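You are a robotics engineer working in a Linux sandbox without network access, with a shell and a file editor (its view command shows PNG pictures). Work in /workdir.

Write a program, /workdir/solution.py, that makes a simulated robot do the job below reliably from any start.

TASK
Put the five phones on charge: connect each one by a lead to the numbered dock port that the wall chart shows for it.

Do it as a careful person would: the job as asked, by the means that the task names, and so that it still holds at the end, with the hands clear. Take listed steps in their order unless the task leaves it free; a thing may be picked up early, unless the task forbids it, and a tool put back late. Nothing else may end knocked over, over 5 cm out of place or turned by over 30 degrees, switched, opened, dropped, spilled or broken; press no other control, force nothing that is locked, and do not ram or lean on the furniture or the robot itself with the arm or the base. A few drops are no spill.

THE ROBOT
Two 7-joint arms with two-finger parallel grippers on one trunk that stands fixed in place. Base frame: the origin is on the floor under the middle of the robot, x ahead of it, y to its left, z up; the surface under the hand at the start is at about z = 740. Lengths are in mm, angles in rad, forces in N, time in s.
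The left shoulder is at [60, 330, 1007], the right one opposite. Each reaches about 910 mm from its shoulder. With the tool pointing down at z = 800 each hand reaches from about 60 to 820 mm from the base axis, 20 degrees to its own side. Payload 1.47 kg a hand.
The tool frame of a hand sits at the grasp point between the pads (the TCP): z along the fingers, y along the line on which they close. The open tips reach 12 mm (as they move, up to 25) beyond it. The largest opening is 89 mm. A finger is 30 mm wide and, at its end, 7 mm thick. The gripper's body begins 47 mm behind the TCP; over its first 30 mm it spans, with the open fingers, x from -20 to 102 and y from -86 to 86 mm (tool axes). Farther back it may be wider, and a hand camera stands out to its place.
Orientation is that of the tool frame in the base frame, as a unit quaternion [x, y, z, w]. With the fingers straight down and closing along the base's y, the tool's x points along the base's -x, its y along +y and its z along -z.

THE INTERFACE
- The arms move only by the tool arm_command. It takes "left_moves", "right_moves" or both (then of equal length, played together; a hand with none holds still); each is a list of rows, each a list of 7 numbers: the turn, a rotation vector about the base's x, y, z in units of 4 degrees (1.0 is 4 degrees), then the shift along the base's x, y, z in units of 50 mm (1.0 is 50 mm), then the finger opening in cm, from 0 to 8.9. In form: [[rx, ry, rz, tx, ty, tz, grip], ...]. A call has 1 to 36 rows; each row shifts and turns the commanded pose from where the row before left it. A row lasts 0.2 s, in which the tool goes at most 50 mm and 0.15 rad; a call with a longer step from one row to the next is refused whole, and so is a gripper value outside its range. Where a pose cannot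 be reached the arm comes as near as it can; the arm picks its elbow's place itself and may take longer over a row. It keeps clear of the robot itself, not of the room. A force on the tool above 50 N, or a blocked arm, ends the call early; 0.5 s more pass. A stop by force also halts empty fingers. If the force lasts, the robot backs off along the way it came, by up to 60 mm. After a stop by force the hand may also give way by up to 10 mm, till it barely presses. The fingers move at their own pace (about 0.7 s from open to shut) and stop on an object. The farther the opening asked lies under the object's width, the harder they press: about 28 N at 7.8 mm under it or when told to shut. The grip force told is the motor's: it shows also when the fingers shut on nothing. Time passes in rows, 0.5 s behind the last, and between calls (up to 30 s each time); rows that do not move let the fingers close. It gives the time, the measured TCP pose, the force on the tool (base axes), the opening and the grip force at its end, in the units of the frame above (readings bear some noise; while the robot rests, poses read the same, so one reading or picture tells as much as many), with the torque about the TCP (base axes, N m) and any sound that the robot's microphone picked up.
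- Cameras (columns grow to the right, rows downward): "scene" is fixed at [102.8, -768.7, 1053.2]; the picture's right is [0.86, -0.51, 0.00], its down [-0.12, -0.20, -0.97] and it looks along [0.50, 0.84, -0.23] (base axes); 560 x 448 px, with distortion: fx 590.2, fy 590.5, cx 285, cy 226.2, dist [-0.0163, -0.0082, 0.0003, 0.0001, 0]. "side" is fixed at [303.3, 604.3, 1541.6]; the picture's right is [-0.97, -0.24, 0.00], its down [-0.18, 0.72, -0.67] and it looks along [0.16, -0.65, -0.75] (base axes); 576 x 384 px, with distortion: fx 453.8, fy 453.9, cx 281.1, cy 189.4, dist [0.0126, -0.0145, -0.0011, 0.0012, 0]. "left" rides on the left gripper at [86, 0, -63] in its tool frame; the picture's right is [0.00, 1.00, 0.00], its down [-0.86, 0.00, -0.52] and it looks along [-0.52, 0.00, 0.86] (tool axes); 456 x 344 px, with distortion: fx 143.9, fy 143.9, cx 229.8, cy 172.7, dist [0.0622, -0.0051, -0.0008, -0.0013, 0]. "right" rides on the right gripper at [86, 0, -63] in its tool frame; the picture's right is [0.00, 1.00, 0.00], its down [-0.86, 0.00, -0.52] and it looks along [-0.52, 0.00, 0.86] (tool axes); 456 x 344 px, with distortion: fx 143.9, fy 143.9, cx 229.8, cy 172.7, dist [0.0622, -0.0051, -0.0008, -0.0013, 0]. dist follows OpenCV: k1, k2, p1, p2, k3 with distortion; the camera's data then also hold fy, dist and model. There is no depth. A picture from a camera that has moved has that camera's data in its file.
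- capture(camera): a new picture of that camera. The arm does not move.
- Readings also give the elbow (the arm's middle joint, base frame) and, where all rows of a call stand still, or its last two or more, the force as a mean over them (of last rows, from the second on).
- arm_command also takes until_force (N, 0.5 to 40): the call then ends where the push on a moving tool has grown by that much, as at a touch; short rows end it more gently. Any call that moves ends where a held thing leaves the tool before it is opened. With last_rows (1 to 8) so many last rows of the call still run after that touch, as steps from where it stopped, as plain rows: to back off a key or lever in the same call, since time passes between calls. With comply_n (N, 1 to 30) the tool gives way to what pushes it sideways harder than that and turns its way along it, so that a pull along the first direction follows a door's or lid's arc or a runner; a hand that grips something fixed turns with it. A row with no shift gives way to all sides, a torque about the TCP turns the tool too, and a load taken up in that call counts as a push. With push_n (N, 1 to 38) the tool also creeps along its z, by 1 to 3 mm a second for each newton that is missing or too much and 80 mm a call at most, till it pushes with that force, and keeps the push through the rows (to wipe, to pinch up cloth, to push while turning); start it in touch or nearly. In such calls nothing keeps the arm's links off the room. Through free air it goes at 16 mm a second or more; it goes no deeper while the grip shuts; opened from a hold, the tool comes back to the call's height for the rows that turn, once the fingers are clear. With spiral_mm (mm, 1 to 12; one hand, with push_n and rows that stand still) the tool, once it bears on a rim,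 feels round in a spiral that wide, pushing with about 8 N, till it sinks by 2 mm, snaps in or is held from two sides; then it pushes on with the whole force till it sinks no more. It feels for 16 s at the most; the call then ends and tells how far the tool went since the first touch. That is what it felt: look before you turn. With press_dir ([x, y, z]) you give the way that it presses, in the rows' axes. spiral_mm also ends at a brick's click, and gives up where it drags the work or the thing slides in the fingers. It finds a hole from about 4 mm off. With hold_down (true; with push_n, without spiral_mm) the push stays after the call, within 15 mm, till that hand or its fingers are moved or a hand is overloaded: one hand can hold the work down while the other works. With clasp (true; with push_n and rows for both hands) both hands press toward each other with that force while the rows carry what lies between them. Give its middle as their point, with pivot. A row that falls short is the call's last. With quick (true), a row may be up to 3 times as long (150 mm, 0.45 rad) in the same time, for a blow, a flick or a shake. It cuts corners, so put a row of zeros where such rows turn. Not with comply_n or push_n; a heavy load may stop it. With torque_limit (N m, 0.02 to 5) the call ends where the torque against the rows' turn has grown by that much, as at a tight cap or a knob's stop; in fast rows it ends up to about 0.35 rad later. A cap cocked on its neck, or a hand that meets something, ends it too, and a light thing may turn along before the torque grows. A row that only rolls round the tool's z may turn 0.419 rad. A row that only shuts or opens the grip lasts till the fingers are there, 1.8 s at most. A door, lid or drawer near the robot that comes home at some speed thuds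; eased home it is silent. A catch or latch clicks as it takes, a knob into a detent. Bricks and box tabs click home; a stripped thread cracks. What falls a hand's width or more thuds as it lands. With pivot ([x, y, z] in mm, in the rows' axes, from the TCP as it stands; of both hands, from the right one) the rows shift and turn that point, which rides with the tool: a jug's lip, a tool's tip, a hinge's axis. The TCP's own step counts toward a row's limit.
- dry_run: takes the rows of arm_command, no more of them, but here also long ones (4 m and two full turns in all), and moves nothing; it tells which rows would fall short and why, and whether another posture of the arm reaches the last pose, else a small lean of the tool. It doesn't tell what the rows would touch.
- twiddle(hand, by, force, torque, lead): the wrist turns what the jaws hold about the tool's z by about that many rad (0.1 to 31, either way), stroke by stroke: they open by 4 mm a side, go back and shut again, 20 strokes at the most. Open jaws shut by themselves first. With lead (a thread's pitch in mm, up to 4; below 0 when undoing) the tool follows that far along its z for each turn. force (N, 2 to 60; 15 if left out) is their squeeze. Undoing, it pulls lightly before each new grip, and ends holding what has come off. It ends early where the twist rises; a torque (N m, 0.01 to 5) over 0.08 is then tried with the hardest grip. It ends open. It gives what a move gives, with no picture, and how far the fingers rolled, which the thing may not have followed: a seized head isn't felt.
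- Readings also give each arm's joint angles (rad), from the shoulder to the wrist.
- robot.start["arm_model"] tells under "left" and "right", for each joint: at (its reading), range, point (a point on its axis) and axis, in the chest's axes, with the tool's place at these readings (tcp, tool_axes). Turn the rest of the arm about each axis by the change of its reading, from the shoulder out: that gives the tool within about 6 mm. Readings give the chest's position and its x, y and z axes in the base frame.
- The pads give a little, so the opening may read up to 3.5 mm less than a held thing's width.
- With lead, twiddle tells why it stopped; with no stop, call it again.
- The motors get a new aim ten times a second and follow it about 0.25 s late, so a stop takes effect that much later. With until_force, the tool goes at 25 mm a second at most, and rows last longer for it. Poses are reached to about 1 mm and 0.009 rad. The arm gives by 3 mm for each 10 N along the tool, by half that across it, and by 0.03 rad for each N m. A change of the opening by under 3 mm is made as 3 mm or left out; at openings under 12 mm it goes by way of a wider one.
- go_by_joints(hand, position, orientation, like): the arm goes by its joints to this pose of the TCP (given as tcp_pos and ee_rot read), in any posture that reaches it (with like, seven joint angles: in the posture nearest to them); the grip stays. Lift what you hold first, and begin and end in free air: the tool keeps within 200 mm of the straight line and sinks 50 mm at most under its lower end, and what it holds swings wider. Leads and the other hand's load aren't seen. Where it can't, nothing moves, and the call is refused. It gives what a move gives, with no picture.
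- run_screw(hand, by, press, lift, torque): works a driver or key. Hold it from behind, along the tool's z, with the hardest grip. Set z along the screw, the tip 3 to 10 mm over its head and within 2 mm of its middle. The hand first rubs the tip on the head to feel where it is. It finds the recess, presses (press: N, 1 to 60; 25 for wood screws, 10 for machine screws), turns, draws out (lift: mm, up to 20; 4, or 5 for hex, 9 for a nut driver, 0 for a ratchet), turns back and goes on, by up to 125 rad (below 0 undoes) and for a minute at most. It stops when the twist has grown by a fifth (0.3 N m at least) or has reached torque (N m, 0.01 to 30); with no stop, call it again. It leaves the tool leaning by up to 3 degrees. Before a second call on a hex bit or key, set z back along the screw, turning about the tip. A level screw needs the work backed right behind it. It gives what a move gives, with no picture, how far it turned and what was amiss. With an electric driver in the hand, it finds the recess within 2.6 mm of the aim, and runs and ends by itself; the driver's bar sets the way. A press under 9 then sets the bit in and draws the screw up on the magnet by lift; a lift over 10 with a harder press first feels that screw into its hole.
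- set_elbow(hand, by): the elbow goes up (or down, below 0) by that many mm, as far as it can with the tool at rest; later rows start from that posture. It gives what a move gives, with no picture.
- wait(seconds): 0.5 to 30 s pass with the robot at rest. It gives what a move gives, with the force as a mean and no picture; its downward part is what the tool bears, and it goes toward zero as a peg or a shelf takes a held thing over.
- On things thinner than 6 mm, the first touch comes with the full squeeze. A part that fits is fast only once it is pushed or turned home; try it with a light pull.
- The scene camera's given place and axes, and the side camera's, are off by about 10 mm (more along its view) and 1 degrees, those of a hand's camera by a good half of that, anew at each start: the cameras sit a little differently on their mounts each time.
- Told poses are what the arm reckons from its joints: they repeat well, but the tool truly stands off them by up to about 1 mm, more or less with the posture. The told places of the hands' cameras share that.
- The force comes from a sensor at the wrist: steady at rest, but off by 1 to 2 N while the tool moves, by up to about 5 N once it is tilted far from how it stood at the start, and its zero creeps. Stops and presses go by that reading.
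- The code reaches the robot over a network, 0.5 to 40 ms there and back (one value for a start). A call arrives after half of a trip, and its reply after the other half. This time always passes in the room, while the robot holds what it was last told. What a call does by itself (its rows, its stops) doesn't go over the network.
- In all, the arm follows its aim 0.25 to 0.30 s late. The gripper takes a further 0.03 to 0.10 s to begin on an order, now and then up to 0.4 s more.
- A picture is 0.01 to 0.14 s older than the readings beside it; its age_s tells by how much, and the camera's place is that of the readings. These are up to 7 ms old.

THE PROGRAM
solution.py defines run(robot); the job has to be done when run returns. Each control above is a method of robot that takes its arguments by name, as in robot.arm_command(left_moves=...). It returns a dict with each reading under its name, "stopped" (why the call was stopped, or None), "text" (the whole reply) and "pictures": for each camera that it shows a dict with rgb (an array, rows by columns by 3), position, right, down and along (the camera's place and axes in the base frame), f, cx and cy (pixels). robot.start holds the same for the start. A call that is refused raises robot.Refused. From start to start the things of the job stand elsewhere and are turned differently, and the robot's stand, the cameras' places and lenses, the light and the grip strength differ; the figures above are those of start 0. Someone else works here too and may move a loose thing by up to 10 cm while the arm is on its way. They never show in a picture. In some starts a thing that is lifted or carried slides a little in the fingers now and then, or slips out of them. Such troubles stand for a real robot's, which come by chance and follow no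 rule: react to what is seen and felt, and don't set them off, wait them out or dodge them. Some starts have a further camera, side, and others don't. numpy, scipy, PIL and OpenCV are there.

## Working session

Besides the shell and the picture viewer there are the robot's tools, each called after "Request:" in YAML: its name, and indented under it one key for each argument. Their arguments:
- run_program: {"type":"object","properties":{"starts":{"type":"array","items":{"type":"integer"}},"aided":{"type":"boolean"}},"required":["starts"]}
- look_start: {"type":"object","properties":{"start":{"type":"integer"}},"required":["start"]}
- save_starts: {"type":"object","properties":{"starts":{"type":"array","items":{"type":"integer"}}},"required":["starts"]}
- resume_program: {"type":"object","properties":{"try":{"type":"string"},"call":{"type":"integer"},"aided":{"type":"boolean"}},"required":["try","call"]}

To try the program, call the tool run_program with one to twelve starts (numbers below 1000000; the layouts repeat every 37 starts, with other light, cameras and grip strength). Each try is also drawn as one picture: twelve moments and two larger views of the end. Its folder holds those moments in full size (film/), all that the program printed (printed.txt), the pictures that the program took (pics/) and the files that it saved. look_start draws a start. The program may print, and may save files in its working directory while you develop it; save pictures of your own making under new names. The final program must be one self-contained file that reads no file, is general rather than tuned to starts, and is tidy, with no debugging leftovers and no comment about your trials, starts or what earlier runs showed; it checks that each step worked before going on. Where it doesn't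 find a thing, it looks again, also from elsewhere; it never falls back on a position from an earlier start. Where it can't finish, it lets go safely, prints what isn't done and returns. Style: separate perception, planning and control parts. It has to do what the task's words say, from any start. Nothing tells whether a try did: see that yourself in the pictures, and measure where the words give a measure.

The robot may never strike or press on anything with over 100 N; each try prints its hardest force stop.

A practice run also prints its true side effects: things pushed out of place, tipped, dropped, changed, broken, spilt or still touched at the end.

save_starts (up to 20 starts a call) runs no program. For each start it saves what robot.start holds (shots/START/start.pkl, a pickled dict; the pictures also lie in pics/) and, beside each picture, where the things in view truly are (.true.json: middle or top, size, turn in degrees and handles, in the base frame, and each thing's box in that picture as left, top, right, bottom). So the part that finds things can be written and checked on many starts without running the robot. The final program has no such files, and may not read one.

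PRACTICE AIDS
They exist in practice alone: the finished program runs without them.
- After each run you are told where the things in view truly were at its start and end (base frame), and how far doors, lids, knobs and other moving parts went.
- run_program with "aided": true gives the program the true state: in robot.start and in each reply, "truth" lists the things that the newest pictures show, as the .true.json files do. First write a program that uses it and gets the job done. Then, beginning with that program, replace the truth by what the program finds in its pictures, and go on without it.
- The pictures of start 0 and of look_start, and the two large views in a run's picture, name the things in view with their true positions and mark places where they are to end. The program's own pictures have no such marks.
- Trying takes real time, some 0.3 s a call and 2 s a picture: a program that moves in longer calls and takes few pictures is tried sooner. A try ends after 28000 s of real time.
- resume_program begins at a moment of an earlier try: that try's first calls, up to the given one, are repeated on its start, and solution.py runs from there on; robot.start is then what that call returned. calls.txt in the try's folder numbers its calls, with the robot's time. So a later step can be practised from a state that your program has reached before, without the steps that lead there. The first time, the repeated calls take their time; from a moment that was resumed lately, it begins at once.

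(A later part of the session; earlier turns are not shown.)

```bash
cd /workdir && cat src/70_job.py
```

```text
# ======================================================================================
# The job
# ======================================================================================

class GiveUp(Exception):
    """The job can't be carried on."""


class Job:
    DOCK_LOOKS = ((420, 60, 190), (340, 0, 230), (500, 160, 210), (460, -60, 170))
    LABEL_LOOKS = ((-110, 70, 135, 0, 30), (-45, 170, 95, 0, 22), (-55, 20, 90, 30, 22),
                   (-55, 110, 90, -30, 22), (-70, 90, 120, 0, 0))
    CHART_LOOKS = ((70, 20, 345, 55), (30, 60, 330, 60), (80, 90, 380, 50))
    SURVEY_ROWS = ((-40, (215, 75, -65, -205)), (-130, (290, 150, 10, -130, -260)), (15, (285, 145, 5, -135, -250)))
    BACK_ROW = (-160, (215, 75, -65, -205))
    AIMS = ((0, 0), (0, 1.4), (1.4, 0.7), (-1.4, 0.7), (0, 2.8), (0, -1.4), (2.8, 0), (-2.8, 0))
    MOST_HOOKS = 4
    MOST_STEPS = 28

    def __init__(self, robot):
        self.arms = Arms(robot)
        self.tasks = []
        self.doubted = []
        self.bottle = np.zeros((0, 3))

    # ---- getting to know the bench

    def find_dock(self):
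        arm = self.arms.left
        for x, y, z in self.DOCK_LOOKS:
            self.arms.bring(arm, Pose([x, y, z], hand_axes(0, 35)), opening=24)
            dock, _ = search_dock(arm.look(), level_pose(x + 130, 0, 0, 0), (150, 240), np.arange(-12, 13, 3), 3.0)
            for _ in range(3):
                self.arms.bring(arm, dock @ Pose([-125, 0, 165], hand_axes(0, 35)))
                before, (dock, contrast) = dock, search_dock(arm.look(), dock, (40, 130), np.arange(-4, 5), 2.0)
                print("dock", dock.origin, contrast)
                if contrast > 0.3 and np.linalg.norm(dock.origin - before.origin) < 50:
                    return arm.frame @ dock
        raise GiveUp("the dock wasn't found")

    def calibrate_arm(self, arm):
        """Tie the arm and its camera to the dock. Returns the views of the labels."""
        for spread in (0, 25, -25):
            views = []
            for x, y, z, yaw, tilt in self.LABEL_LOOKS + ((-95, 100, 85, 0, -25),):
                pose = Pose([x - abs(spread) / 2, arm.sign * y + spread, z], hand_axes(arm.sign * yaw, tilt))
                arm.move(pose, rest=1) if views else self.arms.bring(arm, pose, opening=24)
                views.append(arm.look())
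            frame, mount, misfit = calibrate(views[:-1], views[-1], arm.frame)
            print("cal", frame.origin, mount, misfit)
            if misfit < 0.45:
                arm.work_in(frame)
                arm.mount = mount
                return [view.place(frame, mount) for view in views[:-1]]
        raise GiveUp(f"the {arm.side} camera couldn't be tied to the dock")

    def read_assignment(self, label_views):
        """The bays, and for each phone the bay of its port."""
        arm = self.arms.right
        for x, y, z, tilt in self.CHART_LOOKS:
            self.arms.bring(arm, Pose([x, -y, z], hand_axes(0, tilt)))
            bays, columns = read_bays(label_views), read_chart(arm.look())
            port_of = bays and columns and match_chart(bays, columns)
            print("chart", port_of, bays and [(round(b.hue), round(b.socket_width, 1)) for b in bays])
            if port_of:
                return bays, port_of
        raise GiveUp("the chart couldn't be matched to the dock")

    def lay_flat(self, view, low, high, step):
        hidden = [joined_plug_corners(task.kind, task.socket) for task in self.tasks if task.joined]
        patch = TablePatch(view, low, high, step, hidden)
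        self.bottle = np.r_[self.bottle, patch.bottle]
        return patch

    def in_passing(self, things, y_of):
        """Things along the dock, in the order that takes the fewest changes of arm."""
        busy = self.arms.busy
        return sorted(things, key=lambda thing: (y_of(thing) * busy.sign < 0, abs(y_of(thing) - busy.aim.origin[1])))

    def survey(self, x, ys):
        """Look the table over from above a row of places along the dock."""
        patches = []
        for y in self.in_passing(ys, float):
            arm = self.arms.left if y > 0 else self.arms.right
            if self.arms.bring(arm, Pose([x, y, 135], hand_axes(0, -15))):
                patches.append(self.lay_flat(arm.look(), (-280, y - 150), (0, y + 150), 0.8))
        return patches

    def locate(self, patches, lead):
        """The lead's loose plugs by kind, as far as the patches show them."""
        loose = {task.kind: task.plug for task in self.tasks if task.lead is lead and not task.joined}
        others = [task.plug.centre for task in self.tasks if task.lead is not lead and task.plug is not None]
        return locate_ends(patches, lead, loose, self.doubted + others)

    def update_plugs(self, patches):
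        for lead in LEADS:
            found = self.locate(patches, lead)
            for task in self.tasks:
                if task.lead is lead:
                    task.plug = found.get(task.kind)

    def search(self):
        """Find the loose plugs anew, and look from further places while any is missing. Returns the patches."""
        patches = []
        for row in self.SURVEY_ROWS:
            patches += self.survey(*row)
            self.update_plugs(patches)
            if not any(task.lost for task in self.tasks):
                break
        return patches

    def study_tangle(self, patches):
        """Note which leads lie on which. Returns two plugs whose leads are hooked together, or None."""
        plugs = [task.plug for task in self.tasks if task.plug is not None]
        above, linking = read_tangle(patches + self.survey(*self.BACK_ROW), plugs)
        for task in self.tasks:
            task.under = above[task.lead]
        DEV("tangle", above, linking)
        return hooked_pair(self.tasks, linking)

    def prepare(self):
        dock = self.find_dock()
        label_views = []
        for arm in self.arms:
            arm.work_in(dock)
            label_views += self.calibrate_arm(arm)
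            dock = arm.frame
        bays, port_of = self.read_assignment(label_views)
        patches = self.survey(*self.SURVEY_ROWS[0])
        plugs = [plug for lead in LEADS
                 for plug in locate_ends(patches, lead, {WIDE: None, lead.phone_plug: None}).values()]
        self.tasks = plan_tasks(bays, port_of, plugs)
        self.update_plugs(patches)
        self.study_tangle(self.search() if any(task.lost for task in self.tasks) else patches)

    # ---- handling one plug

    def inspect(self, task):
        """Look straight down at the plug and measure it anew. Returns the patch, or None."""
        for _ in range(3):
            expected, other = task.plug, partner(task, self.tasks)
            yaw = float(np.clip(wrap(2 * expected.yaw) / 2, -40, 40))
            over = Pose(expected.centre + 45 * heading(yaw) + 105 * UP, hand_axes(yaw, -12))
            if hits_bottle(over, self.bottle, behind=0):
                over = over.shifted(60 * UP)
            arm = self.arms.best_for(over, mouth_pose(task, FINGER_LENGTH)) or self.arms.best_for(over)
            if arm is None or not self.arms.bring(arm, over, opening=plug_hold(expected).opening):
                return None
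            patch = self.lay_flat(arm.look(), expected.centre[:2] - 130, expected.centre[:2] + 130, 0.5)
            found = self.locate([patch], task.lead)
            if task.kind not in found:
                return None
            task.plug = measure_plug(patch, found[task.kind])
            if other.kind in found and found[other.kind].fit > 0.45:
                other.plug = found[other.kind]
            if np.linalg.norm(task.plug.centre - expected.centre) < 30:
                return patch
        return None

    def grip(self, arm, hold, flip=0.0):
        """Shut the fingers at a hold. Returns how far above the table they came to rest."""
        if not self.arms.bring(arm, hold.entry.hand(flip).at_height(Arms.CLEAR_HEIGHT), opening=hold.opening):
            return np.inf
        rest = touch_down(arm, FINGER_LENGTH, 3.0)
        if rest < 8.0:
            arm.shift(0.7 * UP)
            if hold.run_in:
                arm.move(*(part.hand(flip).at_height(arm.aim.origin[2]) for part in hold.way[1:]), step=4, until_force=6)
            arm.set_opening(0)
        return rest

    def insert(self, arm, task):
        """Carry the held plug to its socket and push it home. Tells whether it went in."""
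        mouth = mouth_pose(task, arm.pose.origin[2])
        near = mouth.shifted([-14, 0, 0])
        if not arm.move(arm.aim.at_height(88), mouth.shifted([-30, 0, 0]).at_height(88), near,
                        step=5, rest=1, until_force=12):
            return False
        DEV("pre", arm, task)
        for dy, dz in self.AIMS:
            if arm.width < task.kind.width - 4:
                return False
            outcome = push_home(arm, mouth.shifted([0, dy, dz]), task.kind)
            if outcome != "rim":
                break
        print("SEATED" if outcome == "home" else "PUSH " + outcome, task, (dy, dz), arm.pose.origin - mouth.origin)
        if outcome != "home":
            arm.move(near, step=5)
        return outcome == "home"

    def connect(self, arm, task, hold, fallback):
        """Take the plug and put it into its socket, or else lay it at a place. Tells whether it went in."""
        rest = self.grip(arm, hold)
        print("GRIP", task, "rest", round(rest, 1), "width", arm.width, "crowding", round(hold.crowding), "run", hold.pose.inner(hold.entry.pose.origin)[:2])
        taken = arm.pose
        if rest < 2.2 and abs(arm.width - task.kind.width) < 1.8:
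            task.joined = self.insert(arm, task)
        if task.joined or arm.opening > 0 or arm.width < 2:
            let_go(arm)
        else:
            lift = carry_height(task, arm.aim.origin[1], fallback, self.tasks)
            task.plug = carried(task.plug, taken, lay_down(arm, plug_hold(fallback).hand(), lift))
        if task.joined:
            task.plug, self.doubted = None, []
        return task.joined

    def relay(self, task, hold, place):
        """Move the plug to another place on the table. Tells whether it was lifted there, and alone."""
        goal = replace(hold, pose=place.pose @ task.plug.pose.inverse() @ hold.pose)
        roll = (40.0 if task.shifts % 2 else -40.0) if task.plug.on_edge and hold.clean else 0.0
        for flip in (0.0, 180.0):
            hands = hold.entry.hand(flip), hold.hand(flip), goal.hand(flip, roll)
            arm = self.arms.best_for(*hands)
            if arm is None or any(hits_bottle(hand, self.bottle) for hand in hands):
                continue
            rest = self.grip(arm, hold, flip)
            print("RELAY", "to", place.centre, "" if hold.on_plug else f"CORD {hold.pose.origin}", "FLIP" * int(flip > 0),
                  "rest", round(rest, 1), "width", arm.width, "crowding", round(hold.crowding), "run", hold.pose.inner(hold.entry.pose.origin)[:2])
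            if arm.opening > 0 or arm.width < 1:
                let_go(arm)
                return False
            lifted = hold.on_plug and abs(arm.width - hold.width) < 1.8
            lift = carry_height(task, arm.aim.origin[1], place, self.tasks) if lifted else 0.0
            for other in crossed(task, place, self.tasks) if lifted else ():
                other.under |= {task.lead} - {other.lead}
            task.plug = carried(task.plug, arm.pose, lay_down(arm, hands[2], lift))
            task.shifts += lifted
            return lifted
        return False

    def take_step(self, task, place):
        """Connect the plug, or lay it at a place. Tells whether all went as planned."""
        expected = task.plug
        patch = self.inspect(task)
        DEV("inspect", self.arms.left, task, patch)
        if patch is None:
            self.doubted.append(expected.centre)
            return False
        plug, hold = task.plug, choose_hold(patch, task, self.tasks)
        if hold is None:
            return False
        x, y, _ = (place or waiting_place(task, self.tasks)).centre
        if not hold.clean:
            x = np.clip(plug.centre[0] - 15, DRAWN_BACK_X, WAITING_X)
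            y = np.clip(y, plug.centre[1] - 40, plug.centre[1] + 40)
        goal = free_place(patch, task, laid_at(plug, y, x), self.tasks, dragged=not hold.clean)
        if place is not None and not plug.on_edge and np.linalg.norm(goal.centre - plug.centre) < 8:
            task.shifts += 1
            return True
        if place is None and ready_to_connect(task, hold) and not hits_bottle(hold.entry.hand(), self.bottle):
            arm = self.arms.best_for(hold.entry.hand(), hold.hand(), mouth_pose(task, FINGER_LENGTH))
            if arm is not None:
                return self.connect(arm, task, hold, goal)
        return self.relay(task, hold, goal)

    def attempt(self, task, place):
        """Take a step, and look the table over if it didn't go as planned. Tells whether it did."""
        DEV("state", self)
        print("TASK", task, place and place.centre)
        done = self.take_step(task, place)
        if not done:
            task.setbacks += 1
            self.search()
        return done

    def spread_out(self):
        """Lay each plug in its own lane. Returns the patches that show them there."""
        patches = []
        while True:
            task, place = next_to_spread(self.tasks)
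            if task is not None:
                self.attempt(task, place)
                patches = []
            elif not patches:
                patches = self.search()
            else:
                break
        for task in self.tasks:
            task.shifts = task.setbacks = 0
        return patches

    def unhook(self, first, second):
        """Lift the first plug over the second, and the second over the first."""
        lanes = first.lane, second.lane
        for task, share, x in ((first, -0.3, -55), (second, 0.2, -110), (first, 0.75, -55), (second, 1.3, -110)):
            first.under.discard(second.lead)
            second.under.discard(first.lead)
            task.lane = lanes[0] + share * (lanes[1] - lanes[0])
            if not any(task.plug is not None and self.attempt(task, laid_at(task.plug, task.lane, x)) for _ in range(2)):
                break
        first.lane, second.lane = lanes
        first.shifts = second.shifts = 0

    def sort_leads(self):
        """Lay the leads side by side, each before its phone and free of the others."""
        for _ in range(self.MOST_HOOKS):
            pair = self.study_tangle(self.spread_out())
            if pair is None:
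                return
            self.unhook(*pair)
        self.spread_out()

    # ---- checking the work

    def look_at_joint(self, task):
        """The plug as it is seen at its socket, or None if it doesn't show there."""
        for x, aside in ((55, 0), (40, 30), (40, -30)):
            over = Pose([x, task.socket[1] + aside, 110], hand_axes(0, -12))
            arm = self.arms.best_for(over)
            if arm is not None and self.arms.bring(arm, over):
                seen = measure_joint(arm.look(), task.lead, task.kind, task.seated_place)
                if seen is not None:
                    return seen
        return None

    def press_in(self, task, seen):
        """Feel for a plug at its socket, set it straight and push it in. Tells whether it was there."""
        mouth = mouth_pose(task, FINGER_LENGTH + 1.5)
        hold = plug_hold(seen or Plug(task.lead, task.kind, task.seated_place, 0.0))
        hand = hold.hand().at_height(mouth.origin[2])
        arm = self.arms.best_for(hand)
        if arm is None or not self.arms.bring(arm, hand.at_height(105), opening=hold.opening):
            return False
        if arm.move(hand, step=4, until_force=4):
            arm.set_opening(0)
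        there = abs(arm.width - task.kind.width) < 1.8
        print("PRESS", task, arm.width)
        if there:
            arm.move(Pose([hand.origin[0], *mouth.origin[1:]], mouth.axes), step=1, until_force=20, pressing=True)
            arm.move(mouth.shifted([task.kind.travel + 14, 0, 0]), step=0.8, until_force=26, pressing=True)
            ease(arm, mouth.axes)
        let_go(arm)
        return there

    def check_joints(self):
        """Tells whether every plug that went in is still home. Those that have left are sought anew."""
        for arm in self.arms:
            arm.heard_pop = False
        sound = True
        for task in self.in_passing([task for task in self.tasks if task.joined], lambda task: task.socket[1]):
            seen = self.look_at_joint(task)
            if seen is None or not sits_well(task, seen):
                sound = False
                task.joined = self.press_in(task, seen) or seen is not None
        if any(task.lost for task in self.tasks):
            self.search()
        return sound

    def connect_all(self):
        rounds = 0
        for _ in range(self.MOST_STEPS):
            if any(arm.heard_pop for arm in self.arms):
                self.check_joints()
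            task, place = next_step(self.tasks)
            if task is not None:
                self.attempt(task, place)
            elif rounds == 3 or self.check_joints() and all(task.joined for task in self.tasks):
                return
            else:
                rounds += 1


def DEV(*a):
    pass


def run(robot):
    job = Job(robot)
    try:
        job.prepare()
        job.sort_leads()
        job.connect_all()
    except GiveUp as reason:
        print(f"Stopped: {reason}.")
    for arm in job.arms:
        job.arms.park(arm)
    for task in job.tasks:
        if not task.joined:
            print(f"Not done: {task}.")
```

```bash
cd /workdir && cat src/45_plugs.py
```

```text
# ======================================================================================
# Perception: plugs and cords on the table
# ======================================================================================

@dataclass
class Plug:
    """A loose plug. `fit` tells how well the picture bears it out, up to 1; `cord` holds points behind it."""
    lead: Lead
    kind: PlugKind
    centre: np.ndarray
    yaw: float
    on_edge: bool = False
    fit: float = 0.0
    support: float = 0.0
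    cord: np.ndarray = None

    @property
    def width(self):
        return self.kind.height if self.on_edge else self.kind.width

    @property
    def height(self):
        return self.kind.width if self.on_edge else self.kind.height

    @property
    def pose(self):
        return level_pose(*self.centre[:2], 0, self.yaw)

    @property
    def line(self):
        """Points along the plug and on along its cord."""
        return np.r_[self.pose.outer([[self.kind.front, 0, 0]]), self.cord]

    def y_at(self, x):
        """Where the plug, or its cord on its way back from the dock, passes this x."""
        xs, ys, _ = self.line.T
        return np.interp(-x, np.maximum.accumulate(-xs), ys)


def colour_gap(rgb, colour, shades):
    """How far each pixel is from the nearest shade of a colour."""
    colour = np.float32(colour)
    shade = np.clip(rgb @ colour / (colour @ colour), *shades)
    return np.linalg.norm(rgb - shade[..., None] * colour, axis=-1)


def blend_likeness(colour, full):
    """From -1 to 1: how much each pixel looks like a colour blended into the table's, which is 1."""
    full = np.array(full) - 1
    share = (colour - 1) @ full / (full @ full)
    off = np.linalg.norm(colour - 1 - share[..., None] * full, axis=-1) / np.linalg.norm(full)
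    return np.clip(5 * (share - 1.2 * off) - 0.6, -1, 1)


def disc(radius):
    return cv2.getStructuringElement(cv2.MORPH_ELLIPSE, (2 * round(radius) + 1,) * 2)


def without_specks(mask, least):
    parts, _ = ndimage.label(mask, np.ones((3, 3)))
    return mask & (np.bincount(parts.ravel())[parts] >= least)


def box_corners(low, high):
    return np.stack(np.meshgrid(*zip(low, high)), axis=-1).reshape(-1, 3)


class TableMap:
    """Images of a part of the table: rows run along x, columns along y."""

    def __init__(self, low, high, step, level):
        self.low, self.high, self.step, self.level = np.array(low, float), np.array(high, float), step, level
        self.grid = plane_grid([*low, level], [0, 1, 0], [1, 0, 0], (self.high - self.low)[::-1], step)

    def cell(self, points):
        return np.float32((points[..., 1::-1] - self.low[::-1]) / self.step)

    def sample(self, image, points, outside=0.0):
        cells = self.cell(points)
        return cv2.remap(np.asarray(image, np.float32), cells[..., 0], cells[..., 1], cv2.INTER_LINEAR,
                         borderValue=outside)


class TablePatch(TableMap):
    """One view laid flat on the table.

    `colour` is relative to the bare table's. `evidence` holds, for each lead and for metal, a map
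    that is near 1 on it, near -1 on bare table, and near 0 where something else is in the way.
    `traces` holds the same for the cords, which are so thin that their colour runs into the table's.
    """

    def __init__(self, view, low, high, step, hidden=(), level=4.5):
        super().__init__(low, high, step, level)
        self.eye = view.camera.origin
        rgb = view.sample(self.grid)
        seen = view.shows(self.grid) & (self.grid[..., 0] < -2) & (self.grid[..., 1] < CADDY_Y)
        for corners in hidden:
            cover = np.zeros(seen.shape, np.uint8)
            cv2.fillConvexPoly(cover, cv2.convexHull(np.int32(self.cell(self.cast(corners)))), 1)
            seen &= cover == 0
        self.colour = rgb / self._table_colour(rgb, seen)

        table = colour_gap(self.colour, (1, 1, 1), TABLE_SHADES)
        gaps = {lead: colour_gap(self.colour, lead.colour, lead.shades) for lead in LEADS}
        nearest = np.min(list(gaps.values()), axis=0)
        strange = (table > 0.08) | (nearest < table)
        bulky = cv2.morphologyEx(np.uint8(strange & seen), cv2.MORPH_OPEN, disc(16 / step))
        bluish = seen & (self.colour[..., 0] < 0.65 * self.colour[..., 1]) & (self.colour[..., 2] > 0.5)
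        bottle = cv2.erode(np.uint8(bluish), disc(2 / step))
        self.bottle = self.grid[bottle > 0][::10]
        self.known = seen & (cv2.dilate(bulky | cv2.dilate(bottle, disc(12 / step)), disc(4 / step)) == 0)
        self.taken = without_specks(self.known & (nearest < table), 40 / step ** 2)
        gaps["metal"] = colour_gap(self.colour, METAL_COLOUR, METAL_SHADES)
        self.evidence, self.traces = {}, {}
        for name, gap in gaps.items():
            own = np.clip(1.5 * (table - gap) / (table + gap + 0.01), -1, 1)
            other = (nearest < 0.5 * table) & (gap > nearest + 0.05)
            self.evidence[name] = np.float32(np.where(self.known, np.where(other, -0.4, own), -0.1))
            if name in LEADS:
                blurred = np.where(self.known & ~other, blend_likeness(self.colour, name.colour), -1)
                self.traces[name] = cv2.GaussianBlur(np.float32(np.maximum(self.evidence[name], blurred)), (0, 0), 0.7 / step)

    def _table_colour(self, rgb, seen):
        """The colour that the bare table has in each place."""
        near = (seen & (np.linalg.norm(self.grid[..., :2] - self.eye[:2], axis=-1) < 150)
                & (np.abs(self.grid[..., 1] - PHONE_Y.mean()) < (BAYS + 1) * PITCH / 2) & (self.grid[..., 0] > -250))
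        typical = np.median(rgb[near if near.any() else np.ones_like(seen)], axis=0)
        bare = np.float32(seen & (colour_gap(rgb / typical, (1, 1, 1), (0.7, 1.25)) < 0.045))
        bare = cv2.erode(bare, disc(1.5 / self.step))
        size = (round(30 / self.step),) * 2
        weight = cv2.blur(cv2.blur(bare, size), size)[..., None]
        return (cv2.blur(cv2.blur(rgb * bare[..., None], size), size) + 0.01 * typical) / (weight + 0.01)

    def cast(self, points):
        """Where the camera sees points of the room against this patch."""
        ray = np.asarray(points, float) - self.eye
        return self.eye + ray * ((self.level - self.eye[2]) / ray[..., 2:])

    def slant(self, pose):
        """How obliquely the camera sees a place, along and across its heading."""
        return pose.inner(self.eye)[:2] / (self.eye[2] - self.level)

    def clutter(self, plug):
        """What else lies on the table, or above it, besides this plug and the traced part of its cord."""
        own = np.zeros(self.taken.shape, np.uint8)
        cv2.polylines(own, [np.int32(self.cell(plug.cord).round())], False, 1, round(7.5 / self.step))
        for _, start, end, half in plug_boxes(plug.kind, plug.on_edge, self.slant(plug.pose)):
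            corners = plug.pose.outer(box_corners([start - 2.5, -half - 2.5, 0], [end + 2.5, half + 2.5, 0]))
            cv2.fillConvexPoly(own, cv2.convexHull(np.int32(self.cell(corners).round())), 1)
        found = self.taken & (own == 0)
        for lead in set(LEADS) - {plug.lead}:
            alien = np.uint8((self.evidence[lead] > 0.6) & (self.evidence[plug.lead] < 0))
            parts, count = ndimage.label(cv2.morphologyEx(alien, cv2.MORPH_OPEN, disc(0.8 / self.step)))
            found |= (parts > 0) & (np.bincount(parts[own == 0], minlength=count + 1)[parts] > 40 / self.step ** 2)
        return found


class Mosaic(TableMap):
    """Patches joined into one map, with each place taken from the patch that sees it most steeply."""

    def __init__(self, patches):
        super().__init__(np.min([patch.low for patch in patches], axis=0),
                         np.max([patch.high for patch in patches], axis=0), patches[0].step, 0.0)
        best = np.argmin([np.linalg.norm(self.grid - patch.eye, axis=-1) - 1000 * patch.sample(patch.known, self.grid)
                          for patch in patches], axis=0)
        self.colour = np.choose(best[..., None], [patch.sample(patch.colour, self.grid) for patch in patches])
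        self.traces = {lead: np.choose(best, [patch.sample(patch.traces[lead], self.grid) for patch in patches])
                       for lead in LEADS}


def plug_boxes(kind, on_edge, slant):
    """The plug's outline as boxes (is metal, from, to, half width), seen at a slant (along, across)."""
    width, height = (kind.height, kind.width) if on_edge else (kind.width, kind.height)
    tip_width, tip_height = (kind.tip_height, kind.tip_width) if on_edge else (kind.tip_width, kind.tip_height)
    along, across = np.abs(slant) / 2
    rear, front = kind.rear - along * height, kind.front + along * height
    relief = min(kind.rear - RELIEF_LENGTH, rear - 1)
    return [(False, rear, front, width / 2 + across * height),
            (False, relief, rear, RELIEF_WIDTH / 2),
            (False, relief - 9, relief, CORD_WIDTH / 2),
            (True, front, max(kind.tip + along * tip_height, front + 1), tip_width / 2 + across * tip_height)]


def fit_plug(patch, lead, shapes, centre, yaws, reach, step):
    """For each shape (kind, on edge), the place within reach of `centre` that the patch best bears out."""
    count, margin = round(reach / step), round(36 / step)
    side = (2 * (count + margin) + 1) * step
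    best = {}
    for yaw in yaws:
        frame = level_pose(*centre[:2], 0, yaw)
        grid = frame.outer(plane_grid([(step - side) / 2] * 2 + [0], [0, 1, 0], [1, 0, 0], (side, side), step))
        sums = [cv2.integral(patch.sample(patch.evidence[name], grid, -0.1)) for name in (lead, "metal")]
        for kind, on_edge in shapes:
            support, area = 0.0, 0.0
            for metal, start, end, half in plug_boxes(kind, on_edge, patch.slant(frame)):
                first, last = (margin + round(place / step + 0.5) for place in (start, end))
                right, left = margin - round(half / step - 0.5), margin + round(half / step - 0.5) + 1
                corners = [sums[metal][row:row + 2 * count + 1, column:column + 2 * count + 1]
                           for row in (first, last) for column in (right, left)]
                weight = step ** 2 * (0.6 if metal else 1.0)
                support = support + weight * (corners[0] - corners[1] - corners[2] + corners[3])
                area += weight * (last - first) * (left - right)
            row, column = np.unravel_index(support.argmax(), support.shape)
            found = float(support[row, column])
            if (kind, on_edge) not in best or found > best[kind, on_edge].support:
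                place = frame.outer([(row - count) * step, (column - count) * step, 0])
                best[kind, on_edge] = Plug(lead, kind, place, float(wrap(yaw)), on_edge, found / area, found)
    return list(best.values())


def plug_spots(patch, lead):
    """Places where the lead's colour is thicker than a cord, the best first."""
    size = round(8 / patch.step) | 1
    thick = cv2.blur(cv2.blur(patch.evidence[lead], (size, size)), (size, size))
    spots = []
    while len(spots) < 5 and thick.max() > 0.1:
        spots.append(patch.grid[np.unravel_index(thick.argmax(), thick.shape)])
        thick[np.linalg.norm(patch.grid - spots[-1], axis=-1) < 18] = -1
    return spots


def find_plugs(patch, lead, shapes):
    """The best fit of each shape, facing either way, at each place that may hold a plug of this lead.

    The first stretch of cord behind a plug counts towards its support.
    """
    found = []
    for spot in plug_spots(patch, lead):
        rough = max(fit_plug(patch, lead, shapes, spot, np.arange(0, 360, 10), 10, 1.0), key=lambda plug: plug.support)
        for yaw in (rough.yaw, rough.yaw + 180):
            found += fit_plug(patch, lead, shapes, rough.centre, yaw + np.arange(-10, 11, 2), 5, 0.5)
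    return [replace(plug, support=plug.support + 10 * len(with_cord(patch, plug, 32).cord))
            for plug in found if plug.fit > 0.22]


def joined_plug_corners(kind, socket):
    """The corners of the room that a plug takes up in its socket."""
    back = kind.travel - kind.tip + kind.rear - RELIEF_LENGTH
    half = np.array([0, kind.width / 2 + 3, kind.height / 2 + 2])
    return box_corners(socket - half + [back, 0, 0], socket + half)


def locate_ends(patches, lead, expected, doubted=()):
    """The likeliest places of a lead's loose plugs, by kind. A plug that doesn't show is left out.

    `expected` maps each kind to the plug as last known, or to None. Places in `doubted` count less.
    """
    options = {kind: [(0.0, None, None)] for kind in expected}
    for patch in patches if expected else ():
        for plug in find_plugs(patch, lead, [(kind, False) for kind in expected]):
            before = expected[plug.kind]
            moved = 0.0 if before is None else np.linalg.norm(plug.centre - before.centre)
            doubts = sum(np.linalg.norm(plug.centre - place) < 12 for place in doubted)
            value = plug.support * np.interp(moved, [10, 60], [1, 0.7]) * 0.5 ** doubts
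            if doubts < 3 and -TABLE_DEPTH < plug.centre[0] < -16:
                options[plug.kind].append((value / (1 + (patch.slant(plug.pose) ** 2).sum()), plug, patch))

    def worth(choice):
        plugs = [plug for _, plug, _ in choice if plug is not None]
        apart = np.linalg.norm(plugs[0].centre - plugs[1].centre) if len(plugs) == 2 else 50.0
        return sum(value for value, _, _ in choice) * np.interp(apart, [9, 10, 250, CORD_LENGTH], [0, 1, 1, 0.7])

    return {plug.kind: with_cord(patch, plug)
            for _, plug, patch in max(product(*options.values()), key=worth) if plug is not None}


def measure_joint(view, lead, kind, seated_place):
    """The plug as it sits at its socket, or None if it isn't there."""
    patch = TablePatch(view, seated_place[:2] - [110, 90], seated_place[:2] + [30, 90], 0.5, level=seated_place[2])
    plug, = fit_plug(patch, lead, [(kind, False)], seated_place - [6, 0, 0], np.arange(-12, 13, 2), 10, 0.25)
    out, aside = seated_place[:2] - plug.centre[:2]
    print("JOINT", lead.name, kind.name, round(out, 1), round(aside, 1), plug.yaw, round(plug.fit, 2))
    return plug if plug.fit > 0.2 and abs(aside) < 5 and out < kind.travel + 2 else None


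def measure_plug(patch, rough):
    """A plug that is roughly known, measured in a close view; it may turn out to lie on its edge."""
    kind = rough.kind
    shapes = [(kind, False)] + [(kind, True)] * (kind.width != kind.height)
    fits = fit_plug(patch, rough.lead, shapes, rough.centre, rough.yaw + np.arange(-5, 5.1, 1), 4, 0.25)
    return with_cord(patch, max(fits, key=lambda fit: fit.support))


def with_cord(table, plug, length=150.0, step=4.0):
    """The plug with points along its cord, from the relief on as far as it is seen on a map of the table."""
    likeness = table.traces[plug.lead]
    paths = plug.pose.outer([[[plug.kind.rear - RELIEF_LENGTH, 0, 0]]])
    yaws, scores = np.array([plug.yaw + 180.0]), np.zeros(1)
    bends = np.arange(-18.0, 18.1, 4.5)
    for _ in range(round(length / step)):
        yaws = (yaws[:, None] + bends).ravel()
        paths = np.repeat(paths, len(bends), axis=0)
        ends = paths[:, -1:] + step * np.c_[np.cos(np.radians(yaws)), np.sin(np.radians(yaws)), 0 * yaws][:, None]
        scores = (scores[:, None] - (bends / 22) ** 2).ravel() + table.sample(likeness, ends)[:, 0]
        order = np.argsort(-scores)
        _, distinct = np.unique(np.c_[ends[:, 0, :2], yaws / 6][order].round(), axis=0, return_index=True)
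        best = order[np.sort(distinct)[:150]]
        paths, yaws, scores = np.concatenate([paths, ends], axis=1)[best], yaws[best], scores[best]
    seen = np.cumsum(table.sample(likeness, paths[:1])[0] - 0.05)
    return replace(plug, cord=paths[0, :int(seen.argmax()) + 1])


def evenly(line, step):
    """Points at even steps along a line through these points."""
    lengths = np.r_[0, np.cumsum(np.linalg.norm(np.diff(line, axis=0), axis=1))]
    return np.transpose([np.interp(np.arange(0, lengths[-1], step), lengths, column) for column in line.T])


def whole_lead(mosaic, ends):
    """Points along a lead, half a millimetre apart, from one of its plugs to the other."""
    halves = [evenly(with_cord(mosaic, plug, 0.62 * CORD_LENGTH).line, 1.0) for plug in ends]
    gap = np.linalg.norm(halves[0][:, None] - halves[1], axis=-1)
    length = gap + np.add.outer(*(np.arange(len(half)) for half in halves))
    out, back = np.unravel_index((gap + 0.3 * np.abs(length - LEAD_LENGTH)).argmin(), gap.shape)
    return evenly(np.r_[halves[0][:out + 1], halves[1][back::-1]], 0.5)


@dataclass
class Crossing:
    """A place where two leads cross."""
    over: float         # from 1 if the first is on top, to -1 if the second is
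    turn: float         # 1 if the second crosses the first towards its left, else -1
    depth: float        # how far it is from the nearest plug


def find_crossings(mosaic, first, second):
    """Where two traced leads cross. The upper one keeps its colour there."""
    def sides(line, points):
        along, offset = np.diff(line, axis=0)[:, None], points - line[:-1, None]
        return np.sign(along[..., 0] * offset[..., 1] - along[..., 1] * offset[..., 0])

    def least_kept(colour, other_colour, index):
        own, foreign = np.median(colour, axis=0), np.median(other_colour, axis=0)
        return ((colour[max(index - 12, 0):index + 13] - foreign) @ (own - foreign)).min() / np.sum((own - foreign) ** 2)

    colours = [mosaic.sample(mosaic.colour, line[None])[0] for line in (first, second)]
    turns = np.diff(sides(first, second), axis=1) / 2
    return [Crossing(np.clip((least_kept(*colours, i) - least_kept(*colours[::-1], j)) / 0.4, -1, 1), turns[i, j],
                     min(i, j, len(first) - i, len(second) - j) / 2)
            for i, j in np.argwhere(turns * np.diff(sides(second, first), axis=1).T)]


def read_tangle(patches, plugs):
    """How the leads lie across each other: the leads on top of each, and the linking number of each pair.

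    Which one counts as on top is mostly told by the crossings near the plugs.
    """
    mosaic = Mosaic(patches)
    ends = {lead: sorted((plug for plug in plugs if plug.lead is lead), key=lambda plug: -plug.centre[1]) for lead in LEADS}
    lines = {lead: whole_lead(mosaic, pair) for lead, pair in ends.items() if len(pair) == 2}
    above, linking = {lead: set() for lead in LEADS}, {}
    for first, second in combinations(lines, 2):
        crossings = find_crossings(mosaic, lines[first], lines[second])
        over = sum(crossing.over * 0.5 ** (crossing.depth / 50) for crossing in crossings)
        if abs(over) > 0.04:
            above[second if over > 0 else first].add(first if over > 0 else second)
        linking[first, second] = linking[second, first] = sum(c.over * c.turn for c in crossings) / 2
    return above, linking
```

```bash
cd /workdir && cat src/30_view.py && cat mk.py && ls dev && cat dev/dbg.py dev/wrap.py && cat t_cross.py t_top.py ed.py
```

```text
# ======================================================================================
# Perception: cameras
# ======================================================================================

CAMERA_IN_HAND = np.array([86.3, 0.0, -62.9])


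def plane_grid(origin, across, down, size, step):
    """Points of a plane, rows by columns by 3, starting at its origin."""
    columns, rows = (np.arange(round(length / step)) * step for length in size)
    return (np.asarray(origin, float) + columns[None, :, None] * np.asarray(across, float)
            + rows[:, None, None] * np.asarray(down, float))


class View:
    """A picture of a hand's camera, with the means to look up points of the room in it."""

    def __init__(self, picture, hand_in_base, opening, frame, mount):
        self.rgb = picture["rgb"].astype(np.float32)
        self.grey = self.rgb.mean(axis=2)
        self.focal = np.array([picture["f"], picture.get("fy", picture["f"])])
        self.centre = np.array([picture["cx"], picture["cy"]])
        self.distortion = np.array(picture.get("dist", np.zeros(5)), float)
        self.hand_in_base, self.opening = hand_in_base, opening
        told = np.array([picture["right"], picture["down"], picture["along"]]).T
        self.told_axes = hand_in_base.axes.T @ Rotation.from_matrix(told).as_matrix()
        self.place(frame, mount)

    def place(self, frame, mount):
        """Work in this frame, with this error of the mount (shift and turn in the hand's axes)."""
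        tweak = Rotation.from_rotvec(np.radians(mount[3:])).as_matrix()
        self.hand = frame.inverse() @ self.hand_in_base
        self.camera = self.hand @ Pose(CAMERA_IN_HAND + mount[:3], tweak @ self.told_axes)
        return self

    def project(self, points):
        ray = self.camera.inner(points)
        depth = np.maximum(ray[..., 2], 1e-3)
        x, y = ray[..., 0] / depth, ray[..., 1] / depth
        k1, k2, p1, p2, k3 = self.distortion
        r2 = np.minimum(x * x + y * y, 6.0)
        gain = 1 + r2 * (k1 + r2 * (k2 + r2 * k3))
        bent = np.stack([x * gain + 2 * p1 * x * y + p2 * (r2 + 2 * x * x),
                         y * gain + 2 * p2 * x * y + p1 * (r2 + 2 * y * y)], axis=-1)
        return bent * self.focal + self.centre

    def sample(self, points, image=None):
        """The picture (or an image of its size) at a grid of points."""
        pixels = self.project(points).clip(-10, 5000).astype(np.float32)
        return cv2.remap(self.rgb if image is None else image, pixels[..., 0], pixels[..., 1],
                         cv2.INTER_LINEAR, borderMode=cv2.BORDER_REPLICATE)

    def shows(self, points):
        """Which points lie in the picture and aren't hidden by the gripper."""
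        pixels = self.project(points)
        inside = ((pixels > 2) & (pixels < np.array(self.grey.shape[::-1]) - 3)).all(axis=-1)
        eye = self.hand.inner(self.camera.origin)
        ray = self.hand.inner(points) - eye
        reach = (FINGER_WIDTH / 2 - eye[0]) / np.minimum(ray[..., 0], -1e-6)
        y, z = eye[1] + reach * ray[..., 1], eye[2] + reach * ray[..., 2]
        outline = np.interp(FINGER_LENGTH - z + 2, *FINGER_PROFILE, right=400) + 4
        return inside & ~((z < FINGER_LENGTH + 2) & (np.abs(y) < self.opening / 2 + outline))


def find_edges(view, points, normals, along, reach):
    """Where the picture turns from dark to light near each point, on the way along its normal."""
    pixels = view.project(points)
    tangent = view.project(points + 0.5 * along) - pixels
    across = tangent[:, ::-1] * [-1, 1] / np.linalg.norm(tangent, axis=1)[:, None]
    across *= np.sign(((view.project(points + 0.5 * normals) - pixels) * across).sum(axis=1))[:, None]
    steps = np.arange(-reach - 2, reach + 2.01, 0.25)
    line = pixels[:, None] + steps[None, :, None] * across[:, None]
    profile = ndimage.map_coordinates(view.grey, [line[..., 1], line[..., 0]], order=3, mode="nearest")
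    slope = 4 * ndimage.gaussian_filter1d(profile, 2.0, axis=1, order=1)
    best = slope[:, 8:-8].argmax(axis=1) + 8
    before, peak, after = (slope[np.arange(len(best)), best + k] for k in (-1, 0, 1))
    offset = steps[best] + 0.125 * (before - after) / np.minimum(before - 2 * peak + after, -1e-6)
    good = (peak > 0.08 * np.median(view.grey)) & (best > 8) & (best < len(steps) - 9)
    return pixels + offset[:, None] * across, across, good

import glob,sys
def source(): return ''.join(open(f).read() for f in sorted(glob.glob('/workdir/src/*.py')))
open('/workdir/main.py','w').write(source())
if len(sys.argv)>1:
    open('/workdir/solution.py','w').write(source()+''.join(open(f'/workdir/dev/{a}.py').read() for a in sys.argv[1:] if a!='final'))
__pycache__
aided1.py
collect.py
dbg.py
exp.py
skew.py
surv.py
wrap.py

np.set_printoptions(suppress=True, linewidth=200, precision=1)
def _true(arm, task):
    t = arm.robot.truth.get(f'{task.kind.name} {task.lead.name} plug')
    return t and (arm.frame.inner(t['centre']), float(wrap(t['yaw'] + 90)), t['tilt'], t['foot_top_z'])
def DEV(what, *a):
    if what == 'state':
        job = a[0]; arm = job.arms.left; out = []
        for t in job.tasks:
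            tr = _true(arm, t); n = t.lead.name[:2] + t.kind.name[0].upper()
            if t.joined: continue
            if t.plug is None: out.append(f'{n} ?{tr and tr[0]}'); continue
            bad = tr and (np.linalg.norm(tr[0][:2] - t.plug.centre[:2]) > 5 or abs(wrap(tr[1] - t.plug.yaw)) > 12)
            out.append(f'{n} {t.plug.centre[0]:.0f},{t.plug.centre[1]:.0f},{t.plug.yaw:.0f}' + ''.join('<' + l.name[:2] for l in t.under) + (f' WRONG{tr[:2]}' if bad else ''))
        print('STATE', ' | '.join(out))
        if sum(t.setbacks for t in job.tasks) >= 9: raise GiveUp('dev abort')
    elif what == 'tangle':
        print('TANGLE', *[f'{u.name[:2]}/{l.name[:2]}' for l in a[0] for u in a[0][l]], *[f'{p.name[:2]}&{q.name[:2]}={k:.1f}' for (p, q), k in a[1].items() if k and LEADS.index(p) < LEADS.index(q)])
    elif what == 'after':
        job = a[0]; arm = job.arms.left if job.arms.right.parked else job.arms.right; arm.robot.tag = what; arm.look(); arm.robot.tag = ''
    elif what == 'inspect':
        arm, t, patch = a; tr = _true(arm, t); p = t.plug
        print('INSPECT', patch is not None, p.centre[:2], round(p.yaw), 'EDGE' * p.on_edge, round(p.fit, 2), 'err', *((p.pose.inner(tr[0])[:2], round(wrap(tr[1] - p.yaw)), tr[3]) if tr else ()))
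    elif what in ('pre',):
        arm, t = a; arm.robot.tag = what; arm.look(); arm.robot.tag = ''; tr = _true(arm, t)
        if tr: print('HELD', what, arm.pose.inner(tr[0]), tr[1:])


# ---- development recorder
import sys as _sys, pickle as _pickle, traceback as _tb, time as _time
class _Rec:
    def __init__(s, robot):
        s.r = robot; s.start = robot.start; s.Refused = robot.Refused; s.n = 0; s.calls = 0; s.last = robot.start; s.tag = ''; s.truth = {}
        for t in robot.start.get('truth') or []: s.truth[t['name']] = t
    def __getattr__(s, name):
        f = getattr(s.r, name)
        def call(**k):
            try: r = f(**k)
            except s.Refused as e:
                print('   REFUSED', name, str(e)[:300]); raise
            s.calls += 1
            for t in r.get('truth') or []: s.truth[t['name']] = t
            if name == 'capture':
                s.n += 1; c = k['camera']
                tag = s.tag or _sys._getframe(2).f_code.co_name
                _pickle.dump(dict(pic=r['pictures'][c], truth=r.get('truth'), state={a: b for a, b in s.last.items() if a not in ('pictures', 'text', 'truth')}, cam=c, tag=tag), open(f'shot_{s.n:03d}_{c}_{tag}.pkl', 'wb'))
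                print(f'   #{s.calls} shot {s.n} {c} {tag}')
            elif name == 'dry_run': print('   dry', r['text'][:200])
            else:
                s.last = r; h = k.get('hand') or ('left' if 'left_moves' in k else 'right')
                R = Rotation.from_quat(r[h + '_ee_rot']).as_matrix() @ np.diag([-1., 1, -1])
                ex = [l for l in r['text'].split('\n') if l and not l.startswith(('left_', 'right_', 'chest', 'time_s', 'right joints', 'left joints', 'stops so far'))]
                ex = ['TOUCH' if 'changed by as much' in l else l for l in ex]
                print(f"   #{s.calls} {name[:3]} {h[0]} t{r['time_s']:.0f}", r[h + '_tcp_pos'], Rotation.from_matrix(R).as_euler('ZYX', degrees=True).round(1).tolist(), 'F', r.get(h + '_mean force', r[h + '_contact_force']), 'w', r[h + '_width'], 'q', np.round(r[h + '_joint angles'], 1).tolist() if name != 'arm_command' else round(r[h + '_joint angles'][6], 1), ' | '.join(ex)[:160])
            return r
        return call
_run = globals().get('run')
def run(robot):
    _sys.stdout = open('log.txt', 'w', buffering=1); t0 = _time.time()
    try: (globals().get('dev_run') or _run)(_Rec(robot))
    except Exception: _tb.print_exc(file=_sys.stdout)
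    print('REAL', round(_time.time() - t0), 'cpu', round(_time.process_time()))
from rv import *
# crossings of each study_tangle survey (the shots just before each TANGLE line)
def studies(r):
    shots_=[]; 
    for l in open(f'/workdir/runs/{r}/log.txt'):
        m=re.match(r'\s+#\d+ shot (\d+) \w+ (\w+)',l)
        if m: shots_=shots_+[int(m[1])] if m[2]=='survey' else []
        if l.startswith('TANGLE'): yield shots_; shots_=[]
def read(r,ns):
    f=f'/workdir/tmp/study_{r}_{ns[0]}.pkl'
    if os.path.exists(f): return pickle.load(open(f,'rb'))
    V=[views(r,f'{n:03d}_*')[0] for n in ns]
    P=[M.TablePatch(v,(-280,v.hand.origin[1]-150),(0,v.hand.origin[1]+150),.8) for v in V]
    T={}
    for v in V: T.update(plugs_true(r,v.shot))
    mos=M.Mosaic(P); out={}
    for l in M.LEADS:
        exp={k:M.Plug(l,k,T[l.name,k.name][0]*[1,1,0],0) for k in (M.WIDE,l.phone_plug)}
        e=M.locate_ends(P[:-4],l,exp)
        if len(e)==2: line=M.whole_lead(mos,[e[M.WIDE],e[l.phone_plug]]); out[l.name]=(line,mos.sample(mos.colour,line[None])[0])
    res=(out,u8(mos.colour*150),mos.low,mos.step); pickle.dump(res,open(f,'wb')); return res
def cross(A,B):
    (first,c1),(second,c2)=A,B
    def sides(line, points):
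        along, offset = np.diff(line, axis=0)[:, None], points - line[:-1, None]
        return np.sign(along[..., 0] * offset[..., 1] - along[..., 1] * offset[..., 0])
    def least_kept(colour, other_colour, index):
        own, foreign = np.median(colour, axis=0), np.median(other_colour, axis=0)
        return ((colour[max(index - 12, 0):index + 13] - foreign) @ (own - foreign)).min() / np.sum((own - foreign) ** 2)
    turns = np.diff(sides(first, second), axis=1) / 2
    return [(i/2,j/2,(least_kept(c1,c2,i)-least_kept(c2,c1,j))/.4) for i,j in np.argwhere(turns*np.diff(sides(second,first),axis=1).T)]
if __name__=='__main__':
  from itertools import combinations
  for r in [x for p in sys.argv[1:] for x in runs(p)]:
    need(r)
    for k,ns in enumerate(list(studies(r))[:2]):
        L=read(r,ns)[0]; s=''
        for a,b in combinations(L,2):
            c=cross(L[a],L[b])
            if c: s+=f' | {a[:2]}{len(L[a][0])//2}-{b[:2]}{len(L[b][0])//2} '+' '.join(f'({i:.0f},{j:.0f}:{o:+.1f})' for i,j,o in c)
        if s: print(int(r.split('start')[1])%37,r[:3],ns[0],s)
from rv import *
# usage: t_top.py run item...   item = shot number or a-b range (mosaic)
r=sys.argv[1]; need(r); ims=[]
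for it in sys.argv[2:]:
    a,*b=it.split('-'); V=[v for n in range(int(a),int((b or [a])[0])+1) for v in views(r,f'{n:03d}_*')]
    if b:
        g=M.plane_grid([20,370,4],[0,-1,0],[-1,0,0],(640,320),1.0)
        k=np.argmin([np.linalg.norm(g-v.camera.origin,axis=-1)+1000*~v.shows(g) for v in V],0); im=np.zeros(g.shape)
        for i,v in enumerate(V): im[k==i]=v.sample(g)[k==i]
    else:
        v,=V; y=v.camera.origin[1]
        im=v.sample(M.plane_grid([20,y+160,4],[0,-1,0],[-1,0,0],(320,320),1.0))
    im=np.ascontiguousarray(u8(im)); cv2.putText(im,it,(4,16),0,.6,(255,0,0),2); ims.append(im)
rows=[[]]
for im in ims:
    if sum(i.shape[1] for i in rows[-1])+im.shape[1]>1280: rows.append([])
    rows[-1].append(im)
out=np.zeros((320*len(rows),1280,3),np.uint8)
for i,row in enumerate(rows): x=np.hstack(row); out[320*i:320*i+320,:x.shape[1]]=x
save('a',out)
def sub(f,*pairs):
    f='/workdir/src/'+f if '/' not in f else f
    s=open(f).read()
    for a,b in zip(pairs[::2],pairs[1::2]):
        assert s.count(a)==1,(f,a,s.count(a))
        s=s.replace(a,b)
    open(f,'w').write(s)
def between(f,a,b,new):
    f='/workdir/src/'+f
    s=open(f).read(); i=s.index(a); j=s.index(b,i) if b else len(s)
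    open(f,'w').write(s[:i]+new+s[j:])
```

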